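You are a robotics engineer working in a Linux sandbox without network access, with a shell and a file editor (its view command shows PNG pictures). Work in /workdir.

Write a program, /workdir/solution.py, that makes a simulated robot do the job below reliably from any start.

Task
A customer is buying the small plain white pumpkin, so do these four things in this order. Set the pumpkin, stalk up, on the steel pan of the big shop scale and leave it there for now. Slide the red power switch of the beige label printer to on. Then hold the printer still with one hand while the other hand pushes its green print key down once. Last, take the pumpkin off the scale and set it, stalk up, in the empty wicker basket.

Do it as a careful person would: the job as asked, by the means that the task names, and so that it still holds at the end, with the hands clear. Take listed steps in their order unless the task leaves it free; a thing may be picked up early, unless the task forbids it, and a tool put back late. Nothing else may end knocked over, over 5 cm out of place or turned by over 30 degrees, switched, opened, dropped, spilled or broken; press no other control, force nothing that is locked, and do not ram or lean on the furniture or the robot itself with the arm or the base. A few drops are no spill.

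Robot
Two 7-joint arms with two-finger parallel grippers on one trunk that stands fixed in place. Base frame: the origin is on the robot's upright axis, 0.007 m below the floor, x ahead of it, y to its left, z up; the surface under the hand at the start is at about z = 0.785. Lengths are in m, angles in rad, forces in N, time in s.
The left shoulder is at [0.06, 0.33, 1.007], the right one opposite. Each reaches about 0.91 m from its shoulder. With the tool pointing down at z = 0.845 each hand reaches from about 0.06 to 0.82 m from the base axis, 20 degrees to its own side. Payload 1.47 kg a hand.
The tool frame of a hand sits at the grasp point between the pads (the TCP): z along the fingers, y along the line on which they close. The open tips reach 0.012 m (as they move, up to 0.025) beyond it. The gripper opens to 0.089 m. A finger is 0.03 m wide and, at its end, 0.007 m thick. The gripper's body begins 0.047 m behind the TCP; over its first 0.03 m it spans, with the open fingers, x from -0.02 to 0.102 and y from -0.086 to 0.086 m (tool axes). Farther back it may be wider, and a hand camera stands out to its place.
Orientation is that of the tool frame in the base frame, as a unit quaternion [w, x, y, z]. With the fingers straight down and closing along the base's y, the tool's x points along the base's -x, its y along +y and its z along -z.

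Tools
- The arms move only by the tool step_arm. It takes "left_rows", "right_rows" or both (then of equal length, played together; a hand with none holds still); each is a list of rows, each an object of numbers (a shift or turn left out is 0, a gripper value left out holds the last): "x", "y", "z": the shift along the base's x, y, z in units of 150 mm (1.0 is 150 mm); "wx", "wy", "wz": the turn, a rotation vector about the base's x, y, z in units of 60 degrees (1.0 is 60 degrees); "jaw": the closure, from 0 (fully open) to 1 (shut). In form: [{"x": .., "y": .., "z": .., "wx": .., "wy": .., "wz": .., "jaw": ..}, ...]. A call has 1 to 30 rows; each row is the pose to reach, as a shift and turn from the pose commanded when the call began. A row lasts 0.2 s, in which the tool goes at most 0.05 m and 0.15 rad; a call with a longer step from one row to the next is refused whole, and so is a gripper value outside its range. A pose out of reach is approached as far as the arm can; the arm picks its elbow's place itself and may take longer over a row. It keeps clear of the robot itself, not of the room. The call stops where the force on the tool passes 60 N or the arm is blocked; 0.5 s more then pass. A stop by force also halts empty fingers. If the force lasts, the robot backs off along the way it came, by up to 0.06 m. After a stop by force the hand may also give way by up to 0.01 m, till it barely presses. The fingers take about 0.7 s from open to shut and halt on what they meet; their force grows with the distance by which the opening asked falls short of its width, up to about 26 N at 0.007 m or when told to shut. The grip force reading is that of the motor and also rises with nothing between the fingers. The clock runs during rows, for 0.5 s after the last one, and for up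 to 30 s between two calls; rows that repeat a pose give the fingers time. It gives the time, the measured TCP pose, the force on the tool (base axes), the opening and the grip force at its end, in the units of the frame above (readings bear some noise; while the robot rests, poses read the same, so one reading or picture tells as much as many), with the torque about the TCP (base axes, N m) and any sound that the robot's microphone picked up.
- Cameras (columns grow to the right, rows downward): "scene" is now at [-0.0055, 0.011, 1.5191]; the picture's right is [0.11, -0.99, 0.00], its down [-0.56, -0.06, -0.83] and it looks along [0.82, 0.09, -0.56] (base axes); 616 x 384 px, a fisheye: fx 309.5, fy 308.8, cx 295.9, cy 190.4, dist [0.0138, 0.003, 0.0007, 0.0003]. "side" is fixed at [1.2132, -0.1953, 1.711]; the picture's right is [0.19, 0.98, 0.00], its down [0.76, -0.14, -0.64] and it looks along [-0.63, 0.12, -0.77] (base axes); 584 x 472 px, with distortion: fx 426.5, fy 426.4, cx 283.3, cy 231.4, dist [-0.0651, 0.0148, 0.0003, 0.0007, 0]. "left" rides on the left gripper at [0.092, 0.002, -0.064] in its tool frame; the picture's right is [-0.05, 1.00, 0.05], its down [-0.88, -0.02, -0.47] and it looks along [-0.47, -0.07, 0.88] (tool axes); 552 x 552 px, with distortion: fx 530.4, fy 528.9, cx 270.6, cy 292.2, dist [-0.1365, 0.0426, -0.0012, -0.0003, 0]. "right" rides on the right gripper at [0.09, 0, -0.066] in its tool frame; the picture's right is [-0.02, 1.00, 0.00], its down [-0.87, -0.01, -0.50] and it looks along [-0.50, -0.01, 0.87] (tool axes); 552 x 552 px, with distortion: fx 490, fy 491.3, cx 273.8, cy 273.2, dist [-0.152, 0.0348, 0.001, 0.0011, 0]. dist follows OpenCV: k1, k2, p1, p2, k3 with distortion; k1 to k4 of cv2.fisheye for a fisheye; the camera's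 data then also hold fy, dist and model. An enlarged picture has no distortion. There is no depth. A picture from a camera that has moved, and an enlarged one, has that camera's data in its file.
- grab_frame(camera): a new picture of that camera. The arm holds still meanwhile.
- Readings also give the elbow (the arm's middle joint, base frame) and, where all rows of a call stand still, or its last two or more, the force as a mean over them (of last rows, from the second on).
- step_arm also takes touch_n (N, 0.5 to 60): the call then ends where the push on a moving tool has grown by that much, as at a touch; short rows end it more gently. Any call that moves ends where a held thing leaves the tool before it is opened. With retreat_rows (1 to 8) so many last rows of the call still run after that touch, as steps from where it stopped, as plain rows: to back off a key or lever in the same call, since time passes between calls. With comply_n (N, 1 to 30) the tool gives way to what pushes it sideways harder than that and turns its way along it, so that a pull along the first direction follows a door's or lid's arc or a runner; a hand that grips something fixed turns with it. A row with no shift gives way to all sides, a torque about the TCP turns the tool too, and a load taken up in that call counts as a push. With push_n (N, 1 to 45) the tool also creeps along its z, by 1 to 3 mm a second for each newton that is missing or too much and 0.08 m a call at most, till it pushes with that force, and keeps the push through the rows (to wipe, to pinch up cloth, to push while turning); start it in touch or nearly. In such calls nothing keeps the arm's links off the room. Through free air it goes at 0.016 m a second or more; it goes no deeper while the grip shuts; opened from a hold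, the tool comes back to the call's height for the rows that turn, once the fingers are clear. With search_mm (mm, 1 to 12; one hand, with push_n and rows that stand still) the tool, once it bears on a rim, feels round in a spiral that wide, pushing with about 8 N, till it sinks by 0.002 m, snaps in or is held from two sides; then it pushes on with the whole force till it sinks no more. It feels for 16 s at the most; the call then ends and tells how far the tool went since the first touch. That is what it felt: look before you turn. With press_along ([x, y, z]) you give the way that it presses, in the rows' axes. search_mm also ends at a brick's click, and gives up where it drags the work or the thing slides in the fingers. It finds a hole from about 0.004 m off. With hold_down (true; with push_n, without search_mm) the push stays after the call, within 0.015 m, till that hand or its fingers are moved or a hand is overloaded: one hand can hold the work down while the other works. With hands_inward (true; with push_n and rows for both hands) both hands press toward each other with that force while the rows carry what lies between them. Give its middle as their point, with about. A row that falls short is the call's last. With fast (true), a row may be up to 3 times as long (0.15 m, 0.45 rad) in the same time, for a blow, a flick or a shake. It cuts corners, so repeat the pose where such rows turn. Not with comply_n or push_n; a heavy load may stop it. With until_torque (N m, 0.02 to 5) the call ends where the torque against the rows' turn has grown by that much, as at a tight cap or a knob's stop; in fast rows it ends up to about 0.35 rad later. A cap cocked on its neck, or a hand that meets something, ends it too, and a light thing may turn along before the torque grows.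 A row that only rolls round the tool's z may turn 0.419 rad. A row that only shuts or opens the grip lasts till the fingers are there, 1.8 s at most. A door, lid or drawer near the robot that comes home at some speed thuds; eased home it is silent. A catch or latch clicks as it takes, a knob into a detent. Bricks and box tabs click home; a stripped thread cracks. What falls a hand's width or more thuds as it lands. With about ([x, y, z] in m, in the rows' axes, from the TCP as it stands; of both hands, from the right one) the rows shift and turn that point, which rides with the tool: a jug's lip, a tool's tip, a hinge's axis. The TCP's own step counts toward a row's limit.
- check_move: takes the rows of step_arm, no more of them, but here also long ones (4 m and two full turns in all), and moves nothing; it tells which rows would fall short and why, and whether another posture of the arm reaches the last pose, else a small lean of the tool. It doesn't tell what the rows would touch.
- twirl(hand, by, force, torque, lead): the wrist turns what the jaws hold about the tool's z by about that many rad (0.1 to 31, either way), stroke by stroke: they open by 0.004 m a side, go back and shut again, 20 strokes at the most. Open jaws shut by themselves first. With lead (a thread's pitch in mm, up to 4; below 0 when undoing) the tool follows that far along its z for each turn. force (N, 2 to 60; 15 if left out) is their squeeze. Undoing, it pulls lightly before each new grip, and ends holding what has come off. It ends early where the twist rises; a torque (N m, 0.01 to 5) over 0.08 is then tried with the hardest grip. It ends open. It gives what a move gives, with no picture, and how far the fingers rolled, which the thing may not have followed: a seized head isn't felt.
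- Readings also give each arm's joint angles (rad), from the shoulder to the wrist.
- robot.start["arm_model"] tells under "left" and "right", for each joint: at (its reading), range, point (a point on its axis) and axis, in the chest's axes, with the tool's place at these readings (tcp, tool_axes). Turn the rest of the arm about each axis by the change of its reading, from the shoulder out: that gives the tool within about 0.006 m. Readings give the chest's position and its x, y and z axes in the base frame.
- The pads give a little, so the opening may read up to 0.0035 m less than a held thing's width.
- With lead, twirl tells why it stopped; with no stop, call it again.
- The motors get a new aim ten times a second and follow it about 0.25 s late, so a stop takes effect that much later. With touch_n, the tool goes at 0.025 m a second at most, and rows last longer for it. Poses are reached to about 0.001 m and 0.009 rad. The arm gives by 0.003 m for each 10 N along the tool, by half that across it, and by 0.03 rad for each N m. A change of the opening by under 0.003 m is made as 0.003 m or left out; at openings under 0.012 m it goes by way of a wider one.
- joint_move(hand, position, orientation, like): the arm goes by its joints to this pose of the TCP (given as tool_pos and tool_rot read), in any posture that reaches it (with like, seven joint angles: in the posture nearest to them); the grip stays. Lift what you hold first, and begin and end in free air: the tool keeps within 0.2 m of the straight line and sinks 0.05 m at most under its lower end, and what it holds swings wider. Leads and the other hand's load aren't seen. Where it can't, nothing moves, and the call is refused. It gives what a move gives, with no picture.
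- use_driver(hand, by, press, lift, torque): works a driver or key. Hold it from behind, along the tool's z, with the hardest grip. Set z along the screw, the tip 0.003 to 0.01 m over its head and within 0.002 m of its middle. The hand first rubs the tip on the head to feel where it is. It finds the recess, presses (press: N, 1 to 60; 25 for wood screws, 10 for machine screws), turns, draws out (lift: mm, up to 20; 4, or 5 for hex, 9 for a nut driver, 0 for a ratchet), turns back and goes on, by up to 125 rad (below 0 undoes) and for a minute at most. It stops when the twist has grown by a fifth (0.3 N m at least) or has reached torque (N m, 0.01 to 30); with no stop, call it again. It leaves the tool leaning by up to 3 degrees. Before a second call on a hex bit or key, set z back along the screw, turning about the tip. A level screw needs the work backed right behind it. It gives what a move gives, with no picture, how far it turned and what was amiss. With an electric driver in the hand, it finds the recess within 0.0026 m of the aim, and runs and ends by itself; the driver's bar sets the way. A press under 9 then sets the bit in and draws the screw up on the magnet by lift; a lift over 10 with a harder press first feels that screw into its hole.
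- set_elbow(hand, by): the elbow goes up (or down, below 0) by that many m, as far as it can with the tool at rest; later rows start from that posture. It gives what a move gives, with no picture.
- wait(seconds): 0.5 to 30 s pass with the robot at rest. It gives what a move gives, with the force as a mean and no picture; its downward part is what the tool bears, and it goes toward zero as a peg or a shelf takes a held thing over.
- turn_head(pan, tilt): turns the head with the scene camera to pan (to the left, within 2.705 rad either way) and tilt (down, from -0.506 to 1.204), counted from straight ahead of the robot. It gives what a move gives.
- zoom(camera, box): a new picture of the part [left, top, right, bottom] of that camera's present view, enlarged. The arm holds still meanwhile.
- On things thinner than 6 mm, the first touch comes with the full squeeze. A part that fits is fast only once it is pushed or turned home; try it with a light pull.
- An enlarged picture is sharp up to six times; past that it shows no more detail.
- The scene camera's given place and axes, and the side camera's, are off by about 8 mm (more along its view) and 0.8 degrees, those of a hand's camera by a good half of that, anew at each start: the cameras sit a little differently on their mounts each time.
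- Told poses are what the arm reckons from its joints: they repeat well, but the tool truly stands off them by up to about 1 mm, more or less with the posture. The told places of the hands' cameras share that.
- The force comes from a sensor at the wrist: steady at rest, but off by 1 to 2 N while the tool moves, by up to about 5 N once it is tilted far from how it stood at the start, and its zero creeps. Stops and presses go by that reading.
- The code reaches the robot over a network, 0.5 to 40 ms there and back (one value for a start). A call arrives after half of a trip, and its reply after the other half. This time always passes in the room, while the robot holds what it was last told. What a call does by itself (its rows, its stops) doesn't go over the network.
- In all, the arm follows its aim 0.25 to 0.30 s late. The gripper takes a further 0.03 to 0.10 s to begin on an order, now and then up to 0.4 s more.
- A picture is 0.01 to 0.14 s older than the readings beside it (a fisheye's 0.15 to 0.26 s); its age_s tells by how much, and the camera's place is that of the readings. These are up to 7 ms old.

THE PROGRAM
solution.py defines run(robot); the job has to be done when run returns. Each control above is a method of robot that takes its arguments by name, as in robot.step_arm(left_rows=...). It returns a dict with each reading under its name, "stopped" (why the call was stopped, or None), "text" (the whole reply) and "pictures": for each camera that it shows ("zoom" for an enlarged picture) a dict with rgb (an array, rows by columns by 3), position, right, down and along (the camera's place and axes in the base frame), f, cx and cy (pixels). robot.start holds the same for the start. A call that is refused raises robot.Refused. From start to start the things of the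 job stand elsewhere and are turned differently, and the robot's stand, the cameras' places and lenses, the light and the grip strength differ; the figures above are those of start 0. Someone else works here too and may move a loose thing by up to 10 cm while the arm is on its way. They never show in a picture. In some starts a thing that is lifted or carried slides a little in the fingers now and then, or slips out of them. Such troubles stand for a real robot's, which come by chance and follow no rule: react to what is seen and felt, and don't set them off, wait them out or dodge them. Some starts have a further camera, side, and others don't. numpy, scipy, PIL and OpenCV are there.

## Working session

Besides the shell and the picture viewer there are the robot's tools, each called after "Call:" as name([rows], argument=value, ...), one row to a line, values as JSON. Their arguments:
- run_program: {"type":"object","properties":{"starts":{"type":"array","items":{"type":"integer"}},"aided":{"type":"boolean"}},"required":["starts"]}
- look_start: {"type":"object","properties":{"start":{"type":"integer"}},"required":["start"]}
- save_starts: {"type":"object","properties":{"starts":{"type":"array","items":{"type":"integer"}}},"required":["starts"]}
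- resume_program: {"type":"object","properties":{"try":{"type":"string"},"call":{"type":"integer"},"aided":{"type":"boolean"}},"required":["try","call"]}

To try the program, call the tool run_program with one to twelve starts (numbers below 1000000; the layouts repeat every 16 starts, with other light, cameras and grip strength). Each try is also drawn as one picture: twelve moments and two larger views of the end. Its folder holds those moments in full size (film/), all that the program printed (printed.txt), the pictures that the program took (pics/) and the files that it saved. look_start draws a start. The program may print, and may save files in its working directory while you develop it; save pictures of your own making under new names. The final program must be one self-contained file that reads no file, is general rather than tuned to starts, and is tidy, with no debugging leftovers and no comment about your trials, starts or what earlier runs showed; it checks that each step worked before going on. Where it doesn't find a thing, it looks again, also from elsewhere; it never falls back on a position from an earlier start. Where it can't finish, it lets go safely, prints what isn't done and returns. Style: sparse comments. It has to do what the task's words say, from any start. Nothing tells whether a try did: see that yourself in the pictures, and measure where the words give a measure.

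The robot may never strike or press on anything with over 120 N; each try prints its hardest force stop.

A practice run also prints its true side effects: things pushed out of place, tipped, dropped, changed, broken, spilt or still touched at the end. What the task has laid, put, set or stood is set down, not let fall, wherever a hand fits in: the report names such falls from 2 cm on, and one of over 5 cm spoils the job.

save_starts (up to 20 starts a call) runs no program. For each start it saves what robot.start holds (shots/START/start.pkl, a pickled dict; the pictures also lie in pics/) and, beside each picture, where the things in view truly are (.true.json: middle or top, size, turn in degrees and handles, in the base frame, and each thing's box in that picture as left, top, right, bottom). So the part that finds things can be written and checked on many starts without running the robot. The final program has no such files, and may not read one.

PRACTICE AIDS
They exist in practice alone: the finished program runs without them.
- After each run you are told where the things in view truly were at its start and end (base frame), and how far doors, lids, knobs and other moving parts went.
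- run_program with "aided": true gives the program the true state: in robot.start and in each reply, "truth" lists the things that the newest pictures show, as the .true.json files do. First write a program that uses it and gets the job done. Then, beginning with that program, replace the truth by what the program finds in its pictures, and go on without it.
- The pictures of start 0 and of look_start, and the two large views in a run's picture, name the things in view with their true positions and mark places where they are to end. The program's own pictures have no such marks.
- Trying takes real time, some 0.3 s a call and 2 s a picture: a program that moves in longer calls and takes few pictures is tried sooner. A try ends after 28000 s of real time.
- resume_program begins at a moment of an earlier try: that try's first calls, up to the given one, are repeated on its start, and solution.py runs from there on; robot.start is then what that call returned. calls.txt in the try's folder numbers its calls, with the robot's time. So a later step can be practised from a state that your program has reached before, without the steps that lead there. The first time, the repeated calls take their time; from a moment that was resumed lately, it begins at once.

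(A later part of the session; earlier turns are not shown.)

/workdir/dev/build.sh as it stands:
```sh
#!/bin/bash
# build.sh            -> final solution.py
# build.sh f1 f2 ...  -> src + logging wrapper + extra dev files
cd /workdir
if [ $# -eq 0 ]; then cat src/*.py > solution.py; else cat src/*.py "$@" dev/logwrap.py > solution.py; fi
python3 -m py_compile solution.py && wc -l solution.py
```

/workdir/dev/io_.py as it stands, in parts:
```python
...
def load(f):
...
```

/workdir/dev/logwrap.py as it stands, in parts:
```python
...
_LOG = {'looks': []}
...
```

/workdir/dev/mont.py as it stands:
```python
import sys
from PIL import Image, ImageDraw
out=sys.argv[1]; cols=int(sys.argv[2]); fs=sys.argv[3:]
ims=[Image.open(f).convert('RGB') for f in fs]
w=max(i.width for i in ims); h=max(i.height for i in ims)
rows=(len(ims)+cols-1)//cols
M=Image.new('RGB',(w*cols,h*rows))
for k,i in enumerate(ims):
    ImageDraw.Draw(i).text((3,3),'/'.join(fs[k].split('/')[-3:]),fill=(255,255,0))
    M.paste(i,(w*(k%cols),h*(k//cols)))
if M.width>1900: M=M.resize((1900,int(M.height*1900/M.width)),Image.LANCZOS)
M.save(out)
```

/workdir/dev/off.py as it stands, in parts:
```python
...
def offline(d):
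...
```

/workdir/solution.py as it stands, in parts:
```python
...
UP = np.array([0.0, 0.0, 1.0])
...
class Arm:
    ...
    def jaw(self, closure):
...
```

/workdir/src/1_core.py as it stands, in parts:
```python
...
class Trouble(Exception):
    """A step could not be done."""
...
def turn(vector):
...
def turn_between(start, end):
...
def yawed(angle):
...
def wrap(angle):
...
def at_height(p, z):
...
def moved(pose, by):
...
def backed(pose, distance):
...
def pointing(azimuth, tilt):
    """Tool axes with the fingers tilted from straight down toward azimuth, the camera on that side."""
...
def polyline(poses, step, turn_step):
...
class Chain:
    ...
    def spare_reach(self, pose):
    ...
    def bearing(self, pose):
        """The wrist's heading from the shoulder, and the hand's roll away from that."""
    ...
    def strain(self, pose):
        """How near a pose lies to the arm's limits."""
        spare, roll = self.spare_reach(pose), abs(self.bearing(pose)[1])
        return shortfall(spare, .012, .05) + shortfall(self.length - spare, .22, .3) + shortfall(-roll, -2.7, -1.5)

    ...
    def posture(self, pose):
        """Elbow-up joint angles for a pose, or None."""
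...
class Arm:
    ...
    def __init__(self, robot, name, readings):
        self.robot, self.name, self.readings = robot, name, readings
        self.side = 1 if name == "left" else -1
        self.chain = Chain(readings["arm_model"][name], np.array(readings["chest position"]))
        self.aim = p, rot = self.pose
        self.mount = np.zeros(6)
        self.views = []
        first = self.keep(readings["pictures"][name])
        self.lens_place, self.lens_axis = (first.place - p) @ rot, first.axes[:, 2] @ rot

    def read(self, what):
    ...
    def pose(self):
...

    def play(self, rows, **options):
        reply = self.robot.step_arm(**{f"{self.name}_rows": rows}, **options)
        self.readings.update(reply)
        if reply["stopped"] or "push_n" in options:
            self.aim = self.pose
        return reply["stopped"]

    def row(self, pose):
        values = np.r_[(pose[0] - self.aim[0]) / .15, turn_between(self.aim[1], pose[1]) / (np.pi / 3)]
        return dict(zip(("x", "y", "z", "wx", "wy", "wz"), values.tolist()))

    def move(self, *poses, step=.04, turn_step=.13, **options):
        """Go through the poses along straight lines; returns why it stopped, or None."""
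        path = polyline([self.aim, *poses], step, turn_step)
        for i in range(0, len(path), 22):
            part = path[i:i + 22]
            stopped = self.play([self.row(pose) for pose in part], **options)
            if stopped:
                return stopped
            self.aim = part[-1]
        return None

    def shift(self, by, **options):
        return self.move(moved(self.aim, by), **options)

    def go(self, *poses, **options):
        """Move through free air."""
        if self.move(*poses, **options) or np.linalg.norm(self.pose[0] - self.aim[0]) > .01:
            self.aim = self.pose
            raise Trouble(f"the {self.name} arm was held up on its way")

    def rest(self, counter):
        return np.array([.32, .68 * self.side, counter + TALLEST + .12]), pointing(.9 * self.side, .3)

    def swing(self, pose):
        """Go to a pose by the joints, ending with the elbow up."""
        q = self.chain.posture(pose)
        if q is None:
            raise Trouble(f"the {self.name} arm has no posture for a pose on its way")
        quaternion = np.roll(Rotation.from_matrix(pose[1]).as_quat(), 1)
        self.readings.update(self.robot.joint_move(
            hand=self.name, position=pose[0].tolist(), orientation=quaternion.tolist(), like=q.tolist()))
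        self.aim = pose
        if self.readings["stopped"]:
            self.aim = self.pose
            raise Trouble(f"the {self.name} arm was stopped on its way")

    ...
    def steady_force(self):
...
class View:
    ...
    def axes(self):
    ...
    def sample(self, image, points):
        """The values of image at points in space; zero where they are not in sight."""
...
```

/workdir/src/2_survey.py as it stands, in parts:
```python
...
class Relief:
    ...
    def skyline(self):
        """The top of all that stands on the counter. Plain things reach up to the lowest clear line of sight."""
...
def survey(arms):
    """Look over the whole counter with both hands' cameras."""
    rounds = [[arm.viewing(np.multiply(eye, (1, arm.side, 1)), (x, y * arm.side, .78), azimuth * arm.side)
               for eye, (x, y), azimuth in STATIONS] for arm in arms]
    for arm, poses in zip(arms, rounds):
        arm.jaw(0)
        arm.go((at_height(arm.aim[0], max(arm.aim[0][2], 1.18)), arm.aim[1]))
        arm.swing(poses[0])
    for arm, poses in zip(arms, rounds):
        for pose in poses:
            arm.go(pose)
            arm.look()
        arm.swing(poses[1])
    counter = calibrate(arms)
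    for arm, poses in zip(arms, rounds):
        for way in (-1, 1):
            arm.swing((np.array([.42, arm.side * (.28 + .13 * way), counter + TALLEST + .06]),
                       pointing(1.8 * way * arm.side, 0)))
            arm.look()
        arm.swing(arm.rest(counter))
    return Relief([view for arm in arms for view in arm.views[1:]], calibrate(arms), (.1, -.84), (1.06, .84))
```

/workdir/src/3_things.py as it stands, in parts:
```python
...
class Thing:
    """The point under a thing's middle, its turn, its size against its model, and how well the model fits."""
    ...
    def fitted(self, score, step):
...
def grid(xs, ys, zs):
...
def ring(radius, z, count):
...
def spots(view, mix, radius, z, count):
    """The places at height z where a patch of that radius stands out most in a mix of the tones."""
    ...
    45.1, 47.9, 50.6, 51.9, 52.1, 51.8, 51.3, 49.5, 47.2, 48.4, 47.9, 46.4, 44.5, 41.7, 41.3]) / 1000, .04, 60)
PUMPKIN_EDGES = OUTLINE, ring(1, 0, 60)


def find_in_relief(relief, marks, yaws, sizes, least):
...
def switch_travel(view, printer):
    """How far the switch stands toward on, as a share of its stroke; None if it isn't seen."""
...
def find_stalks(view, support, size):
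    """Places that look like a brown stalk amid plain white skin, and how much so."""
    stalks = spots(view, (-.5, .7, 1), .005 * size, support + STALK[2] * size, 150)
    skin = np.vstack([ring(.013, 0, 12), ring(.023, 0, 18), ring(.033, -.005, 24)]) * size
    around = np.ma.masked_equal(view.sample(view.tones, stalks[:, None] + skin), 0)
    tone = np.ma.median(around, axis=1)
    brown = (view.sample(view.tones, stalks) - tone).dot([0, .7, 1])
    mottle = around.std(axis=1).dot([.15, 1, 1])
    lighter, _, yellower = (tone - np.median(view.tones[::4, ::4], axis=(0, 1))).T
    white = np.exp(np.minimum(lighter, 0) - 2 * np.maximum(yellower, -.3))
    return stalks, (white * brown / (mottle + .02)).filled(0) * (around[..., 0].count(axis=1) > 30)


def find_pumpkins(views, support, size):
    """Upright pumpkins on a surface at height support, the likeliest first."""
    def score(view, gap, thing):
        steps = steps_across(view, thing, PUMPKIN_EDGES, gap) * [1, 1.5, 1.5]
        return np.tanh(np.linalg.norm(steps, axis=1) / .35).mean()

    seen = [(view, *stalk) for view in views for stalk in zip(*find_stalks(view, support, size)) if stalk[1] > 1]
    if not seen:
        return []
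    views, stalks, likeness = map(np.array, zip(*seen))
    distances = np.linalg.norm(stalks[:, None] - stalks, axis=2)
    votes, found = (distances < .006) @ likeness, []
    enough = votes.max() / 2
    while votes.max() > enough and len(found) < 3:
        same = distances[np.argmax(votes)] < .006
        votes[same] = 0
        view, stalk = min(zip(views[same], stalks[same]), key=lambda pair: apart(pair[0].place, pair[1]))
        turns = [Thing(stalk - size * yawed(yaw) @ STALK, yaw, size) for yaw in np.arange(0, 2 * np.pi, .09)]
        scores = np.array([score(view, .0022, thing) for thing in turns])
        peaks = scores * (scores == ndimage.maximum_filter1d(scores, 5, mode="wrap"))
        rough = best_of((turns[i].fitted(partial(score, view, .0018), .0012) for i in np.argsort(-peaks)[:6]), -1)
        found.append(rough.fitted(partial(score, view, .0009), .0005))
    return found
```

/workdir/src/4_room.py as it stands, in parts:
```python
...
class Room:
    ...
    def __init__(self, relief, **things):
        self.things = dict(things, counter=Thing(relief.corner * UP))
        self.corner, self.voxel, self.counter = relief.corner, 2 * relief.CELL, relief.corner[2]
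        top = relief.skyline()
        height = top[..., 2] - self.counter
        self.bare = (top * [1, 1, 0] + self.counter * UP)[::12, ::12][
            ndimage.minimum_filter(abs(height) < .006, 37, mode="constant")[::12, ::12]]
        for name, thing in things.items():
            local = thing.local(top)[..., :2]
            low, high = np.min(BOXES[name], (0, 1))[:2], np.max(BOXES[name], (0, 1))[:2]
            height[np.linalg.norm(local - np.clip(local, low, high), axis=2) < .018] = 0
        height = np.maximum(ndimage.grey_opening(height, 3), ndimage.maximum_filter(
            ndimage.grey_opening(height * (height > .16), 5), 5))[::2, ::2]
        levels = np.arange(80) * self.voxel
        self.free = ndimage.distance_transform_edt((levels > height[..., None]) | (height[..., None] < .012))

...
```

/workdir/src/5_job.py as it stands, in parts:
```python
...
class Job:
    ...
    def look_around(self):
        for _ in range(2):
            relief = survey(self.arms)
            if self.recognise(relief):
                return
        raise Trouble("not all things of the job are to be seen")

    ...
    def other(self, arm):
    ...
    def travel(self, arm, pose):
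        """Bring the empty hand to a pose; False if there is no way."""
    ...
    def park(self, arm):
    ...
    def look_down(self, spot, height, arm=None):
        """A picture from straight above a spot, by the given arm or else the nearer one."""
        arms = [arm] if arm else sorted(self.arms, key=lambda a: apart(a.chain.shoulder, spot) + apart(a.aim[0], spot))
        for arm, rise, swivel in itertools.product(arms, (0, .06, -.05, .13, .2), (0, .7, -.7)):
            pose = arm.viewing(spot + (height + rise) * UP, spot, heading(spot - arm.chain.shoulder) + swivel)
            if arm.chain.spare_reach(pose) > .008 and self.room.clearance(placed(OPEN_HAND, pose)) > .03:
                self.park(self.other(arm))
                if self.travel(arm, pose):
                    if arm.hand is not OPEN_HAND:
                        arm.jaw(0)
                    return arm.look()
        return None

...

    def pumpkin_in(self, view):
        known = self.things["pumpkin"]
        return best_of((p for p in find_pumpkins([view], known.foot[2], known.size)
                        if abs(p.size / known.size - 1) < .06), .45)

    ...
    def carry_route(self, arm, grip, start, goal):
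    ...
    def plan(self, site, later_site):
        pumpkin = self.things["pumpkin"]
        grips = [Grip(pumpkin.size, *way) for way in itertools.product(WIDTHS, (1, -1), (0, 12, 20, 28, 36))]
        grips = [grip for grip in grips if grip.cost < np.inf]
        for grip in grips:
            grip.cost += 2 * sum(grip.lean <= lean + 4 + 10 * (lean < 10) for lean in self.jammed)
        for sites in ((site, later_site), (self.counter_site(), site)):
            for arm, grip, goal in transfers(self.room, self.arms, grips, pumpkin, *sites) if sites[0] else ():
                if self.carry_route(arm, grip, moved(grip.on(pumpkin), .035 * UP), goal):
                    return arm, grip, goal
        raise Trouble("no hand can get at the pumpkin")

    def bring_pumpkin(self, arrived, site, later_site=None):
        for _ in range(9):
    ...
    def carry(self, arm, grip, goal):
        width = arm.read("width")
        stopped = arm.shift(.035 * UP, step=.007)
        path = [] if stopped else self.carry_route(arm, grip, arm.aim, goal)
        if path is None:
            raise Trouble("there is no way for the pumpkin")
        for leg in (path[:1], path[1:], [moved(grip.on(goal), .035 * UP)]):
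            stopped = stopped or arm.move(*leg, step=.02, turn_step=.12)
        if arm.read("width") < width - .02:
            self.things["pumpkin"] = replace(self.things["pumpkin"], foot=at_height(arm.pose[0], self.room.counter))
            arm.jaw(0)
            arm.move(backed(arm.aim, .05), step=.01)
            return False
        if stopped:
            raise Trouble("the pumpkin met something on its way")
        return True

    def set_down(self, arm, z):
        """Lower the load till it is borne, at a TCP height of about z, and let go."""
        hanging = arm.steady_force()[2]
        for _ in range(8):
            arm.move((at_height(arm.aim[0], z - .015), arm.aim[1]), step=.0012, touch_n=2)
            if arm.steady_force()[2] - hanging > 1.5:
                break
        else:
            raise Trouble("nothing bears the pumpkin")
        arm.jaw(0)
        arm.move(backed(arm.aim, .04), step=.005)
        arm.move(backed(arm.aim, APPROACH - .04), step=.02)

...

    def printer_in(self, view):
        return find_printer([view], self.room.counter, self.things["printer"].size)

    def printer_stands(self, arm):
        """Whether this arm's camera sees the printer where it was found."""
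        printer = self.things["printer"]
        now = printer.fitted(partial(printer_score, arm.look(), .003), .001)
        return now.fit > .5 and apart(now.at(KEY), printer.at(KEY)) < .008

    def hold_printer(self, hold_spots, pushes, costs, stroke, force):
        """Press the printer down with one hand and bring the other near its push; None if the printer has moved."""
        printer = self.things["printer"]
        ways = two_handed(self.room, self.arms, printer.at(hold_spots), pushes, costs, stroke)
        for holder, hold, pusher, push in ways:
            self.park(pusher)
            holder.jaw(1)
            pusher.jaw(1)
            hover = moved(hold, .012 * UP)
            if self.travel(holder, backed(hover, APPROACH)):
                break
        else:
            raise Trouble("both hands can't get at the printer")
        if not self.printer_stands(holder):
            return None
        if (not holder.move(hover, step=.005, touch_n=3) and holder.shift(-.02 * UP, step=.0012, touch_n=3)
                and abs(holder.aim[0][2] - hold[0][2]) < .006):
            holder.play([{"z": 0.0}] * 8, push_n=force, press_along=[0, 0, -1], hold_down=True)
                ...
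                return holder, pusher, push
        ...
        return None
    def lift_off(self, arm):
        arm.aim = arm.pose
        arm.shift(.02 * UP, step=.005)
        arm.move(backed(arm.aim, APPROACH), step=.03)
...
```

```bash
cd /workdir && cat > dev/trace.py <<'EOF'


import sys as _s
_T = open('trace.txt', 'w')
def _p(*a):
    print(*a, file=_T, flush=True)
def _wrap(cls, name, after):
    f = getattr(cls, name)
    def g(self, *a, **k):
        r = f(self, *a, **k); after(self, r, *a, **k); return r
    setattr(cls, name, g)
def _where():
    f, n = _s._getframe(3), []
    while f:
        if f.f_code.co_name not in ('g', 'move', 'shift', 'go', 'run', '<module>') and 'self' in f.f_locals: n.append(f.f_code.co_name)
        f = f.f_back
    return '<'.join(n[:2])
def _play(self, r, rows, **k):
    t = self.readings['text']; heard = t[t.find('heard'):].split('\n')[0][:40] if 'heard' in t else ''
    _p('%6.1f' % self.readings['clock'], self.name[0], _where(), len(rows), k or '', 'p', self.pose[0], 'F', np.round(self.read('force'), 1), 'w', self.read('width'), heard, 'STOP ' + r[:90] if r else '')
_wrap(Arm, 'play', _play)
def _plan(self, r, *a):
    arm, g, goal = r
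    _p('PLAN', arm.name, 'lean', g.lean, 'tilt %d' % np.degrees(np.arccos(-g.rot[2, 2])), 'grasp', g.on(self.things['pumpkin'])[0], 'goal', goal.foot, 'tcp', g.on(goal)[0])
_wrap(Job, 'plan', _plan)
_wrap(Job, 'pumpkin_in', lambda self, r, *a: _p('SEE pumpkin', r and '%s yaw %.0f size %.3f fit %.2f' % (r.foot, np.degrees(wrap(r.yaw - 2.88)), r.size, r.fit)))
_wrap(Job, 'printer_in', lambda self, r, v: _p('SEE printer', r and '%s yaw %.1f size %.3f fit %.2f switch %s' % (r.foot, np.degrees(wrap(r.yaw + 1.571)), r.size, r.fit, switch_travel(v, r))))
def _stands(self, r, arm):
    p = self.things['printer']; n = p.fitted(partial(printer_score, arm.views[-1], .003), .001)
    _p('STANDS', arm.name, r, 'fit %.2f' % n.fit, n.at(KEY) - p.at(KEY))
_wrap(Job, 'printer_stands', _stands)
def _rec(self, r, relief):
    _p('SURVEY', r, 'counter %.4f' % relief.corner[2], *['%s %s %.0f %.3f %.2f;' % (n, t.foot[:2], np.degrees(wrap(t.yaw)), t.size, t.fit) for n, t in self.things.items()])
    if r:
        h = (self.room.free == 0).sum(2) * self.room.voxel
        a = np.hstack([cv2.resize(relief.skyline()[::-1, ::-1, 2] - relief.corner[2], h.shape[::-1], interpolation=0), h[::-1, ::-1]])
        cv2.imwrite('sky.png', cv2.resize(cv2.applyColorMap(np.uint8(np.clip(a / .3, 0, 1) * 255), cv2.COLORMAP_TURBO), None, fx=2, fy=2, interpolation=0))
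        _LOG['mounts'] = [a.mount.copy() for a in self.arms]; _LOG['counter'] = relief.corner[2]
_wrap(Job, 'recognise', _rec)
EOF
dev/build.sh dev/trace.py
```

```text
1238 solution.py
```

Call:
run_program(starts=[13,6,27])

```text
start 13: the program ran to its end; ended at 214 s after 134 calls; force stops 0; side effects: white is still touched; picture: runs/010_start13/film.png
truly, at the start (base frame, m): white pumpkin middle [0.35, -0.344, 0.744], turned 169.0 degrees; shop scale pan top [0.81, -0.154, 0.813], turned -86.0 degrees; power switch of the label printer middle [0.369, -0.124, 0.794], slid to -0.0 (shut 0.0, open 0.015); label printer middle [0.317, -0.094, 0.75], turned 105.0 degrees; print key middle [0.35, -0.056, 0.793], slid to -0.0 (shut 0.0, open 0.004); basket top [0.347, 0.282, 0.722], turned -86.0 degrees; lid of the label printer middle [0.27, -0.107, 0.79], turned to -0.0 degrees (shut 0.0, open 105.0); rubber stamp middle [0.511, 0.203, 0.751], turned -54.0 degrees; wicker basket middle [0.347, 0.282, 0.771], turned -86.0 degrees; lid middle [0.508, -0.528, 0.814], turned -136.0 degrees; ink pad middle [0.584, 0.115, 0.722], turned -57.0 degrees; order card middle [0.545, -0.048, 0.715], turned -97.0 degrees
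truly, at the end (base frame, m): white pumpkin middle [0.793, -0.152, 0.843], turned 91.0 degrees; shop scale pan top [0.81, -0.154, 0.813], turned -86.0 degrees; power switch of the label printer middle [0.369, -0.124, 0.794], slid to -0.0 (shut 0.0, open 0.015); label printer middle [0.317, -0.094, 0.75], turned 105.0 degrees; print key middle [0.35, -0.056, 0.793], slid to -0.0 (shut 0.0, open 0.004); basket top [0.347, 0.282, 0.722], turned -86.0 degrees; shop scale middle [0.791, -0.155, 0.912], turned -86.0 degrees; shop scale tare button middle [0.661, -0.219, 0.775], slid to -0.0 (shut 0.0, open 0.002); price ticket middle [0.703, -0.325, 0.715], turned -6.0 degrees; full label roll middle [0.766, 0.106, 0.743], turned -53.0 degrees; large orange pumpkin middle [0.86, -0.425, 0.799], turned 104.0 degrees; order card middle [0.545, -0.048, 0.715], turned -97.0 degrees; striped squash middle [0.687, -0.425, 0.751], turned -118.0 degrees; ink pad middle [0.584, 0.115, 0.722], turned -57.0 degrees; lid of the ink pad middle [0.641, 0.152, 0.717], turned to 180.0 degrees (shut 0.0, open 180.0); potted white heather middle [1.152, -0.263, 0.991], turned -86.0 degrees
truly, parts that move: power switch of the label printer slides from 0 (shut) to 15 (open) mm: -0 at the start, -0 to -0 on the way, -0 at the end; print key slides from 0 (shut) to 4 (open) mm: -0 at the start, -0 to -0 on the way, -0 at the end; lid of the label printer turns from 0 (shut) to 105 (open) degrees: -0 at the start, -0 to -0 on the way, -0 at the end; shop scale tare button slides from 0 (shut) to 2 (open) mm: -0 at the start, -0 to -0 on the way, -0 at the end; lid of the ink pad turns from 0 (shut) to 180 (open) degrees: 180 at the start, 180 to 180 on the way, 180 at the end
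Stopped: nothing bears the pumpkin. Not done: setting the pumpkin on the scale, switching the printer on, pushing the print key, setting the pumpkin in the basket, taking the hands clear.

start 6: the program ran to its end; ended at 101 s after 68 calls; force stops 0; side effects: none; picture: runs/010_start6/film.png
truly, at the start (base frame, m): white pumpkin middle [0.275, -0.325, 0.815], turned -92.0 degrees; shop scale pan top [0.87, -0.114, 0.891], turned -96.0 degrees; power switch of the label printer middle [0.401, 0.128, 0.869], slid to 0.0 (shut 0.0, open 0.016); label printer middle [0.426, 0.068, 0.821], turned -112.0 degrees; print key middle [0.373, 0.057, 0.868], slid to -0.0 (shut 0.0, open 0.004); basket top [0.417, 0.455, 0.791], turned -92.0 degrees; lid of the label printer middle [0.476, 0.049, 0.865], turned to -0.0 degrees (shut 0.0, open 105.0)
truly, at the end (base frame, m): white pumpkin middle [0.275, -0.325, 0.815], turned -92.0 degrees; shop scale pan top [0.87, -0.114, 0.891], turned -96.0 degrees; power switch of the label printer middle [0.401, 0.128, 0.869], slid to 0.0 (shut 0.0, open 0.016); label printer middle [0.426, 0.068, 0.821], turned -112.0 degrees; print key middle [0.373, 0.057, 0.868], slid to -0.0 (shut 0.0, open 0.004); basket top [0.417, 0.455, 0.791], turned -92.0 degrees; onion squash middle [0.503, -0.409, 0.85], turned 71.0 degrees; wicker basket middle [0.417, 0.455, 0.845], turned -92.0 degrees
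truly, parts that move: power switch of the label printer slides from 0 (shut) to 16 (open) mm: 0 at the start, 0 to 0 on the way, 0 at the end; print key slides from 0 (shut) to 4 (open) mm: -0 at the start, -0 to -0 on the way, -0 at the end; lid of the label printer turns from 0 (shut) to 105 (open) degrees: -0 at the start, -0 to -0 on the way, -0 at the end; shop scale tare button slides from 0 (shut) to 2 (open) mm: -0 at the start, -0 to -0 on the way, -0 at the end
Stopped: there is no way to the pumpkin. Not done: setting the pumpkin on the scale, switching the printer on, pushing the print key, setting the pumpkin in the basket, taking the hands clear.

start 27: the program ran to its end; ended at 273 s after 171 calls; force stops 0; side effects: white is still touched; picture: runs/010_start27/film.png
truly, at the start (base frame, m): white pumpkin middle [0.317, -0.251, 0.776], turned 125.0 degrees; shop scale pan top [0.825, -0.246, 0.848], turned -97.0 degrees; power switch of the label printer middle [0.363, 0.05, 0.828], slid to -0.0 (shut 0.0, open 0.016); label printer middle [0.412, 0.012, 0.782], turned -82.0 degrees; print key middle [0.373, -0.023, 0.827], slid to -0.0 (shut 0.0, open 0.004); basket top [0.434, 0.288, 0.753], turned -97.0 degrees; lid of the label printer middle [0.462, 0.02, 0.823], turned to -0.0 degrees (shut 0.0, open 105.0); wicker basket middle [0.434, 0.288, 0.804], turned -97.0 degrees; rubber stamp middle [0.587, 0.176, 0.784], turned -65.0 degrees
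truly, at the end (base frame, m): white pumpkin middle [0.486, -0.166, 0.776], turned 1.0 degrees; shop scale pan top [0.825, -0.246, 0.848], turned -97.0 degrees; power switch of the label printer middle [0.363, 0.05, 0.828], slid to -0.0 (shut 0.0, open 0.016); label printer middle [0.412, 0.012, 0.782], turned -82.0 degrees; print key middle [0.373, -0.023, 0.827], slid to -0.0 (shut 0.0, open 0.004); basket top [0.434, 0.288, 0.753], turned -97.0 degrees; order card middle [0.574, -0.088, 0.746], turned -108.0 degrees; lid of the label printer middle [0.462, 0.02, 0.823], turned to -0.0 degrees (shut 0.0, open 105.0); shop scale tare button middle [0.66, -0.285, 0.808], slid to -0.0 (shut 0.0, open 0.002); ink pad middle [0.633, 0.055, 0.752], turned -103.0 degrees; lid of the ink pad middle [0.702, 0.039, 0.747], turned to 180.0 degrees (shut 0.0, open 180.0); price ticket middle [0.683, -0.401, 0.746], turned -17.0 degrees; funnel middle [0.437, -0.497, 0.806], turned -83.0 degrees; shop scale middle [0.806, -0.244, 0.95], turned -97.0 degrees; rubber stamp middle [0.587, 0.176, 0.784], turned -65.0 degrees; striped squash middle [0.647, -0.498, 0.783], turned -69.0 degrees
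truly, parts that move: power switch of the label printer slides from 0 (shut) to 16 (open) mm: -0 at the start, -0 to -0 on the way, -0 at the end; print key slides from 0 (shut) to 4 (open) mm: -0 at the start, -0 to -0 on the way, -0 at the end; lid of the label printer turns from 0 (shut) to 105 (open) degrees: -0 at the start, -0 to -0 on the way, -0 at the end; shop scale tare button slides from 0 (shut) to 2 (open) mm: -0 at the start, -0 to -0 on the way, -0 at the end; lid of the ink pad turns from 0 (shut) to 180 (open) degrees: 180 at the start, 180 to 180 on the way, 180 at the end
Stopped: nothing bears the pumpkin. Not done: setting the pumpkin on the scale, switching the printer on, pushing the print key, setting the pumpkin in the basket, taking the hands clear.
```

```bash
cd /workdir && grep -A200 SURVEY runs/010_start13/trace.txt | cut -c1-230 | head -28; grep -E "SURVEY|PLAN|SEE|STOP" runs/010_start6/trace.txt runs/010_start27/trace.txt -h | cut -c1-250 | head -24; python3 dev/mont.py dev/m.png 1 runs/010_*/sky.png; grep -n "mean" dev/base.py; python3 - <<'EOF'
import pickle
L=pickle.load(open('/workdir/runs/010_start13/log.pkl','rb')); print({k:v for k,v in L['looks'][-1][2].items() if 'force' in k})
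EOF
```

```text
SURVEY True counter 0.7148 scale [ 0.8134 -0.1499] 5 0.941 0.47; basket [0.3445 0.2832] 3 0.925 0.43; printer [ 0.3175 -0.0938] 15 0.944 1.14; pumpkin [ 0.3511 -0.3429] -26 0.940 0.44; counter [ 0. -0.] 0 1.000 0.00;
 101.6 r travel<look_down 17  p [ 0.3177 -0.3216  0.8875] F [-0.2  0.2 -0.5] w 0.0887  
SEE pumpkin [ 0.3511 -0.3427  0.7148] yaw 168 size 0.936 fit 0.76
PLAN right lean -10 tilt 22 grasp [ 0.3515 -0.3408  0.7452] goal [ 0.7947 -0.1515  0.8141] tcp [ 0.793  -0.1525  0.8445]
 105.0 r jaw<pick 2  p [ 0.3177 -0.3215  0.8876] F [-0.1  0.2 -0.7] w 0.0887  
 108.4 r travel<pick 14  p [ 0.3788 -0.3206  0.8592] F [-0.3  0.  -0.2] w 0.0887  
 109.4 r travel<pick 2  p [ 0.3783 -0.3206  0.8281] F [-0.3  0.3 -0.2] w 0.0887  
 111.1 r pick<bring_pumpkin 6 {'touch_n': 4} p [ 0.3696 -0.3272  0.8009] F [-0.2  0.  -0.2] w 0.0887  
 116.7 r pick<bring_pumpkin 20 {'touch_n': 6} p [ 0.3512 -0.3411  0.7455] F [ 0.1  0.  -0.2] w 0.0887  
 118.4 r jaw<pick 2  p [ 0.3517 -0.3412  0.7455] F [-0.2 -0.2 -0.1] w 0.0808  
 120.0 r carry<bring_pumpkin 5  p [ 0.3518 -0.3414  0.7808] F [-0.1  0.1 -2.4] w 0.0808  
 120.8 r carry<bring_pumpkin 1  p [ 0.3519 -0.3414  0.7806] F [ 0.   0.1 -2.6] w 0.0808  
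 122.6 r carry<bring_pumpkin 22  p [ 0.4018 -0.3198  0.7936] F [0.6 0.4 5.1] w 0.0  STOP stopped in row 6 (right hand): the held thing left the tool; the commanded pose is now the
 124.7 r jaw<carry 2  p [ 0.4018 -0.3196  0.794 ] F [ 0.1  0.2 -0.2] w 0.0887  
 126.2 r carry<bring_pumpkin 5  p [ 0.411  -0.3062  0.8379] F [-0.2  0.1 -0.5] w 0.0887  
 127.4 r travel<look_down 1  p [ 0.4109 -0.307   0.8574] F [ 0.  -0.1 -0.5] w 0.0887  
 132.4 r travel<look_down 22  p [ 0.3792 -0.346   0.8788] F [ 0.   0.2 -0.3] w 0.0887  
 133.5 r travel<look_down 3  p [ 0.3745 -0.3517  0.8849] F [ 0.2 -0.1 -0.4] w 0.0887  
SEE pumpkin [ 0.3739 -0.3548  0.7148] yaw 165 size 0.935 fit 0.68
 136.3 r travel<look_down 4  p [ 0.3434 -0.3841  0.8842] F [ 0.1  0.3 -0.1] w 0.0887  
SEE pumpkin [ 0.3744 -0.3542  0.7148] yaw 165 size 0.936 fit 0.76
PLAN right lean -20 tilt 27 grasp [ 0.3768 -0.3534  0.7512] goal [ 0.7947 -0.1515  0.8141] tcp [ 0.7961 -0.1536  0.8505]
 139.8 r jaw<pick 2  p [ 0.3436 -0.3842  0.8843] F [ 0.1  0.1 -0.1] w 0.0887  
 141.6 r travel<pick 6  p [ 0.3839 -0.3962  0.8587] F [-0.4  0.1  0. ] w 0.0887  
 142.5 r travel<pick 2  p [ 0.3843 -0.3957  0.8278] F [-0.2  0.1 -0.2] w 0.0887  
 144.2 r pick<bring_pumpkin 6 {'touch_n': 4} p [ 0.3803 -0.3814  0.8015] F [-0.1  0.2 -0.2] w 0.0887  
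 149.8 r pick<bring_pumpkin 20 {'touch_n': 6} p [ 0.3742 -0.3543  0.749 ] F [-0.2  0.  -0.2] w 0.0887  
 151.5 r jaw<pick 2  p [ 0.3743 -0.3546  0.7491] F [0.  0.  0.1] w 0.0815  
SURVEY True counter 0.7826 scale [ 0.8661 -0.1096] -6 1.020 0.33; basket [0.415  0.4555] -1 1.017 0.40; printer [0.4262 0.0686] 159 1.033 1.37; pumpkin [ 0.2736 -0.3239] 73 1.039 0.44; counter [ 0. -0.] 0 1.000 0.00;
SEE pumpkin [ 0.2737 -0.3242  0.7826] yaw -93 size 1.027 fit 0.75
PLAN right lean 40 tilt 41 grasp [ 0.2696 -0.3362  0.8305] goal [ 0.829  -0.0701  0.8902] tcp [ 0.8167 -0.073   0.9381]
SURVEY True counter 0.7467 scale [ 0.8272 -0.2445] -7 0.980 0.40; basket [0.4321 0.2867] -8 0.960 0.41; printer [0.4118 0.0114] -172 0.982 1.45; pumpkin [ 0.3187 -0.2515] -70 0.978 0.54; counter [ 0. -0.] 0 1.000 0.00;
SEE pumpkin [ 0.3182 -0.2517  0.7467] yaw 125 size 0.970 fit 0.84
PLAN right lean 40 tilt 40 grasp [ 0.3143 -0.24    0.7924] goal [ 0.8077 -0.2422  0.8502] tcp [ 0.7992 -0.2333  0.8958]
SEE pumpkin [ 0.318  -0.2516  0.7467] yaw 125 size 0.969 fit 0.84
PLAN right lean 40 tilt 40 grasp [ 0.3141 -0.2399  0.7924] goal [ 0.8077 -0.2422  0.8502] tcp [ 0.7991 -0.2333  0.8958]
SEE pumpkin [ 0.318  -0.2517  0.7467] yaw 125 size 0.969 fit 0.84
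PLAN right lean 40 tilt 40 grasp [ 0.3141 -0.24    0.7924] goal [ 0.8077 -0.2422  0.8502] tcp [ 0.7992 -0.2333  0.8958]
SEE pumpkin [ 0.3181 -0.2515  0.7467] yaw 125 size 0.969 fit 0.83
PLAN right lean 40 tilt 40 grasp [ 0.3142 -0.2397  0.7924] goal [ 0.8077 -0.2422  0.8502] tcp [ 0.7991 -0.2333  0.8958]
SEE pumpkin [ 0.3182 -0.2518  0.7467] yaw 125 size 0.969 fit 0.84
PLAN right lean 40 tilt 40 grasp [ 0.3143 -0.2401  0.7924] goal [ 0.8077 -0.2422  0.8502] tcp [ 0.7991 -0.2333  0.8958]
SEE pumpkin [ 0.3183 -0.2516  0.7467] yaw 125 size 0.969 fit 0.84
PLAN right lean 40 tilt 40 grasp [ 0.3145 -0.2399  0.7924] goal [ 0.8077 -0.2422  0.8502] tcp [ 0.7991 -0.2333  0.8958]
SEE pumpkin [ 0.318  -0.2517  0.7467] yaw 125 size 0.968 fit 0.84
PLAN left lean 0 tilt 19 grasp [ 0.3196 -0.2505  0.7782] goal [ 0.484  -0.168   0.7467] tcp [ 0.4841 -0.17    0.7782]
 253.8 l set_down<bring_pumpkin 20 {'touch_n': 2} p [ 0.4845 -0.1693  0.7795] F [ 0.  -0.3 -2.6] w 0.0841  STOP stopped in row 9 (left hand): the force on the tool changed by as much as was asked; the c
 256.2 l set_down<bring_pumpkin 14 {'touch_n': 2} p [ 0.4846 -0.1695  0.7796] F [-0.3 -0.1 -2.4] w 0.0841  STOP stopped in row 3 (left hand): the force on the tool changed by as much as was asked; the c
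 258.6 l set_down<bring_pumpkin 14 {'touch_n': 2} p [ 0.4845 -0.1697  0.7796] F [-0.5  0.  -2.4] w 0.0841  STOP stopped in row 2 (left hand): the force on the tool changed by as much as was asked; the c
 261.7 l set_down<bring_pumpkin 14 {'touch_n': 2} p [ 0.484  -0.1689  0.7795] F [-0.6 -0.3 -1.7] w 0.0841  STOP stopped in row 2 (left hand): the force on the tool changed by as much as was asked; the c
 264.2 l set_down<bring_pumpkin 14 {'touch_n': 2} p [ 0.484  -0.1694  0.7795] F [-0.7 -0.2 -2.5] w 0.0841  STOP stopped in row 3 (left hand): the force on the tool changed by as much as was asked; the c
 266.6 l set_down<bring_pumpkin 14 {'touch_n': 2} p [ 0.484  -0.1696  0.7795] F [-0.6 -0.3 -2.3] w 0.0841  STOP stopped in row 3 (left hand): the force on the tool changed by as much as was asked; the c
{'left_force': [-0.1, 0.3, -0.5], 'left_grip_force': 0.1, 'right_force': [0.1, 0.2, 0.0], 'right_grip_force': 0.0, 'left_mean force': [-0.1, 0.24, -0.48], 'right_mean force': [-0.08, 0.11, 0.01]}
```

View /workdir/dev/m.png

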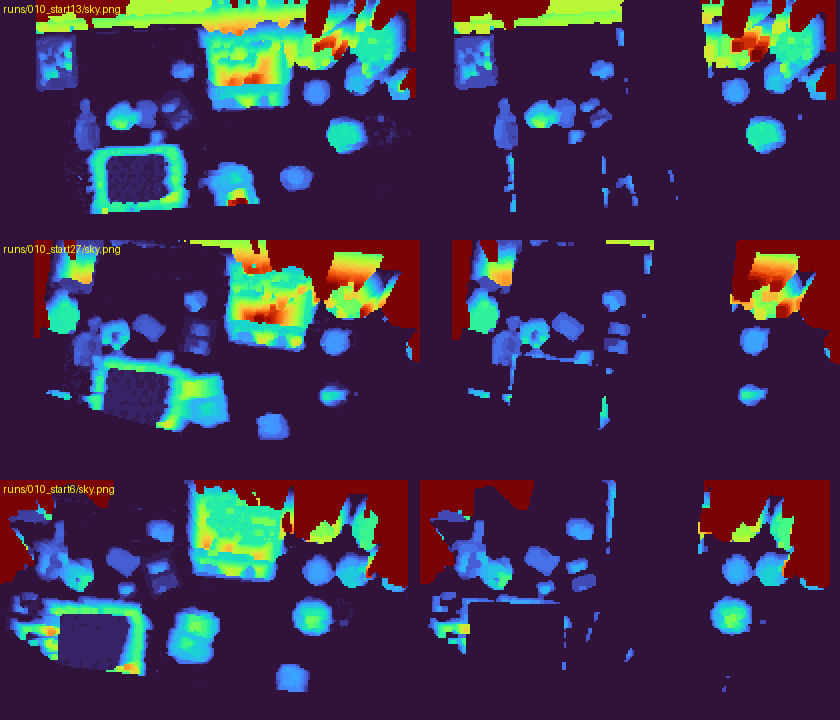

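```bash
cd /workdir/dev && cat > t14.py <<'EOF'
from off import *
arms,T=offline('/workdir/runs/010_start27'); c=arms[0].chain
print(c.low,c.high,c.length,c.wrist_back,c.wrist_aside)
rng=np.random.default_rng(0); R=[]
for i in range(6000):
    p=np.array([rng.uniform(.2,.5),rng.uniform(-.5,0),rng.uniform(.73,1.1)]); pose=(p,yawed(rng.uniform(-3.2,3.2))@turn([0,-rng.uniform(0,.8),0])@pointing(rng.uniform(-3.2,3.2),0))
    q=c.posture(pose); w=p-c.wrist_back*pose[1][:,2]-c.shoulder
    R.append((c.length-c.spare_reach(pose),np.linalg.norm(w),np.hypot(*w[:2]),c.bearing(pose)[1],q is not None,*(q if q is not None else [np.nan]*7)))
R=np.array(R); m=abs(R[:,3])<2
for k,n in enumerate(('L-spare','|w|','horiz')):
    print(n,[ '%.2f:%.2f'%(b,R[m&(abs(R[:,k]-b)<.01),4].mean()) for b in np.arange(.06,.36,.02)])
m=(R[:,0]>.22); print([ '%.1f:%.2f'%(b,R[m&(abs(abs(R[:,3])-b)<.05),4].mean()) for b in np.arange(2.2,3.15,.1)])
m&=R[:,4]>0; print('j7-roll',np.percentile(abs(R[m,11]-c.axes[0,2]*R[m,3]),[50,90,99]),'j3',np.percentile(abs(R[m,7]),[50,90,99]))
L=pickle.load(open('/workdir/runs/010_start27/log.pkl','rb'))
for a,mm in zip(arms,L['mounts']): a.mount[:]=mm
V=[v for a in arms for v in a.views[1:] if 'pick' in v.tag]
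for v in (V[0],V[-1]):
    s,l=find_stalks(v,L['counter'],.97); i=np.argsort(-l)[:3]; print(s[i],l[i])
print(Thing(np.array([0.3182,-0.2517,0.7467]),np.radians(125+165),.97).at(STALK))
cv2.imwrite('m.png',np.hstack([V[0].rgb*(V[0].valid[...,None]*.5+.5),V[-1].rgb*(V[-1].valid[...,None]*.5+.5)])[...,::-1])
EOF
python3 t14.py 2>&1 | grep -v Warn
```

```text
  print(n,[ '%.2f:%.2f'%(b,R[m&(abs(R[:,k]-b)<.01),4].mean()) for b in np.arange(.06,.36,.02)])
  ret = ret.dtype.type(ret / rcount)
[ WARN:0@10.391] global loadsave.cpp:1063 imwrite_ Unsupported depth image for selected encoder is fallbacked to CV_8U.
[-3.0143 -1.9846 -3.0143 -0.0124 -3.0143 -1.6181 -3.0143] [3.0143 2.0195 3.0143 3.1191 3.0143 3.0667 3.0143] 0.6488456003422263 0.2467732921525455 0.07598336844464296
L-spare ['0.06:0.00', '0.08:0.00', '0.10:0.08', '0.12:0.10', '0.14:0.65', '0.16:0.99', '0.18:1.00', '0.20:1.00', '0.22:0.99', '0.24:0.99', '0.26:0.98', '0.28:0.99', '0.30:1.00', '0.32:1.00', '0.34:1.00']
|w| ['0.06:nan', '0.08:0.00', '0.10:0.00', '0.12:0.00', '0.14:0.04', '0.16:0.03', '0.18:0.18', '0.20:0.39', '0.22:0.92', '0.24:1.00', '0.26:0.99', '0.28:1.00', '0.30:0.99', '0.32:0.98', '0.34:0.99']
horiz ['0.06:0.27', '0.08:0.36', '0.10:0.29', '0.12:0.36', '0.14:0.51', '0.16:0.52', '0.18:0.74', '0.20:0.82', '0.22:0.99', '0.24:1.00', '0.26:1.00', '0.28:1.00', '0.30:0.99', '0.32:0.99', '0.34:0.99']
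['2.2:0.97', '2.3:0.97', '2.4:0.93', '2.5:0.96', '2.6:0.95', '2.7:0.94', '2.8:0.87', '2.9:0.80', '3.0:0.62', '3.1:0.41']
j7-roll [0.0708 0.3743 1.0909] j3 [0.0038 0.011  0.024 ]
[[ 0.3703 -0.213   0.8053]
 [ 0.3429 -0.282   0.8053]
 [ 0.3922 -0.2078  0.8053]] [0.3986 0.329  0.278 ]
[[ 0.3218 -0.2548  0.8053]
 [ 0.2761 -0.2581  0.8053]
 [ 0.2769 -0.2389  0.8053]] [2.9555 1.3373 1.2383]
[ 0.3226 -0.2537  0.8053]
```

View /workdir/dev/m.png

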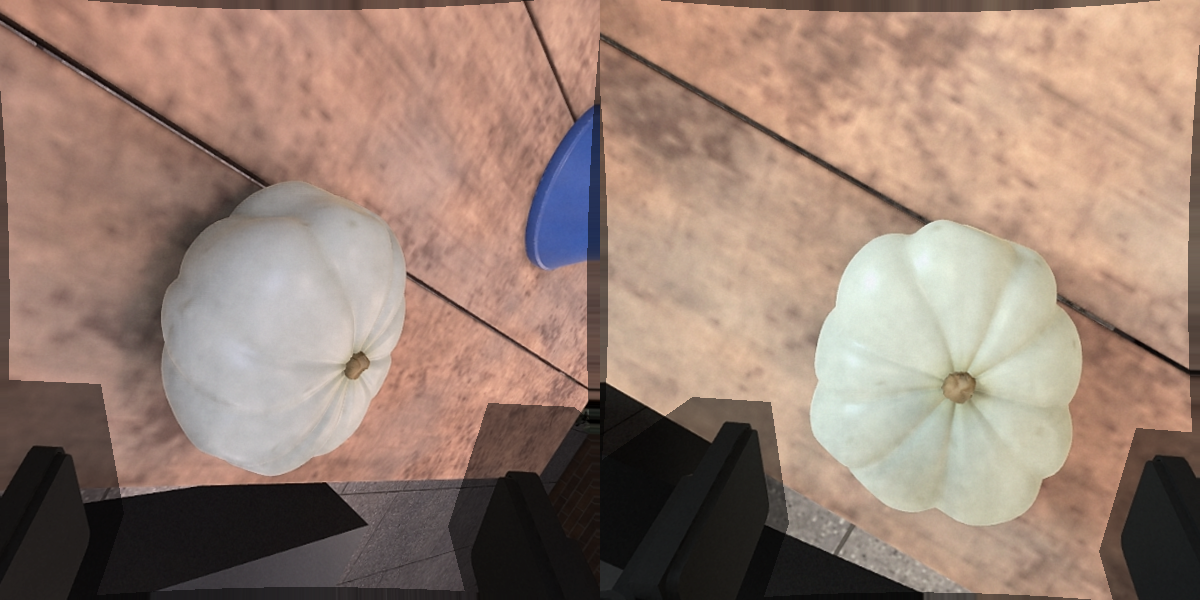

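```bash
cd /workdir && cat > dev/ed.py <<'EOF'
def edit(name,*pairs):
    import glob
    p=glob.glob(f'/workdir/src/{name}*')[0]; s=open(p).read()
    for a,b in zip(pairs[::2],pairs[1::2]):
        if isinstance(a,tuple):
            i=s.index(a[0]); j=s.index(a[1],i+1) if a[1] else len(s); s=s[:i]+b+s[j:]
        else:
            assert a in s,('missing',a); s=s.replace(a,b)
    open(p,'w').write(s)
EOF
cd dev && python3 - <<'EOF'
from ed import edit
edit('1',"self.aim = p, rot = self.pose","p, rot = self.pose",
("    def play(self","    def rest("),'''    def play(self, rows, **options):
        self.readings.update(self.robot.step_arm(**{f"{self.name}_rows": rows}, **options))
        return self.readings["stopped"]

    def rows(self, poses):
        p, rot = self.pose
        steps = [np.r_[(pose[0] - p) / .15, turn_between(rot, pose[1]) / (np.pi / 3)] for pose in poses]
        return [dict(zip(("x", "y", "z", "wx", "wy", "wz"), step.tolist())) for step in steps]

    def move(self, *poses, step=.04, turn_step=.13, **options):
        """Go through the poses along straight lines; returns why it stopped, or None."""
        path = polyline([self.pose, *poses], step, turn_step)
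        for i in range(0, len(path), 22):
            stopped = self.play(self.rows(polyline([self.pose, *path[i:i + 22]], .048, .145)[:30]), **options)
            if stopped:
                return stopped
        return None

    def shift(self, by, **options):
        return self.move(moved(self.pose, by), **options)

    def go(self, *poses, **options):
        """Move through free air."""
        if self.move(*poses, **options) or self.distance_to(poses[-1]) > .01:
            raise Trouble(f"the {self.name} arm was held up on its way")

    def distance_to(self, pose):
        return np.linalg.norm(self.pose[0] - pose[0])

''',
'''        self.aim = pose
        if self.readings["stopped"]:
            self.aim = self.pose
''','''        if self.readings["stopped"]:
''',".22, .3)",".17, .23)")
edit('2',"arm.aim","arm.pose")
edit('3',"def find_pumpkins(",'''def stalk_in_place(view, pumpkin):
    shifts = np.linspace(-.005, .005, 11)
    probes = pumpkin.at(STALK + grid(shifts, shifts, 0))[:, None] + np.vstack([ring(.002, 0, 6), ring(.01, 0, 12)])
    brown = view.sample(view.tones, probes) @ BROWN
    return (brown[:, :6].mean(1) - np.percentile(brown[:, 6:], 80, axis=1)).max() > .3


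def find_pumpkins(''',"spots(view, (-.5, .7, 1),","spots(view, BROWN,","PUMPKIN_EDGES = OUTLINE, ring(1, 0, 60)\n","PUMPKIN_EDGES = OUTLINE, ring(1, 0, 60)\nBROWN = np.array([-.5, .7, 1])\n")
edit('4',("        for name, thing in things.items():","        levels = np.arange(80)"),'''        beside = np.inf
        for name, thing in things.items():
            local = thing.local(top)[..., :2]
            low, high = np.min(BOXES[name], (0, 1))[:2], np.max(BOXES[name], (0, 1))[:2]
            beside = np.minimum(beside, np.linalg.norm(local - np.clip(local, low, high), axis=2))
        height[beside < .018] = 0
        height = np.where(beside < .05, ndimage.grey_opening(height, 7), ndimage.grey_opening(height, 3))
        tall = ndimage.maximum_filter(ndimage.grey_opening(height * (height > .16), 5), 5)
        height = np.maximum(height, tall)[::2, ::2]
''')
edit('5',"        arm.aim = arm.pose\n","","arm.aim","arm.pose","holder.aim","holder.pose","a.aim","a.pose",
"np.linalg.norm(leg[0][0] - arm.pose[0]) > .001","arm.distance_to(leg[0]) > .002",
"np.linalg.norm(arm.pose[0] - rest[0])","arm.distance_to(rest)","np.linalg.norm(arm.pose[0] - pose[0])","arm.distance_to(pose)",
"""                if self.carry_route(arm, grip, moved(grip.on(pumpkin), .035 * UP), goal):
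                    return arm, grip, goal
""","""                if self.carry_route(arm, grip, moved(grip.on(pumpkin), .035 * UP), goal):
                    self.park(self.other(arm))
                    if self.travel(arm, backed(grip.on(pumpkin), APPROACH)):
                        return arm, grip, goal
""","""        self.park(self.other(arm))
        arm.jaw(0)
        if not self.travel(arm, backed(pose, APPROACH)):
            raise Trouble("there is no way to the pumpkin")
""","""        arm.jaw(0)
""",
"""        for _ in range(8):
            arm.move((at_height(arm.pose[0], z - .015), arm.pose[1]), step=.0012, touch_n=2)
            if arm.steady_force()[2] - hanging > 1.5:
                break
""","""        for _ in range(8):
            arm.move((at_height(arm.pose[0], z - .015), arm.pose[1]), step=.0012, touch_n=2)
            arm.shift(-.0015 * UP)
            if arm.steady_force()[2] - hanging > 1.2:
                break
""")
EOF
cd .. && dev/build.sh dev/trace.py
```

```text
1244 solution.py
```

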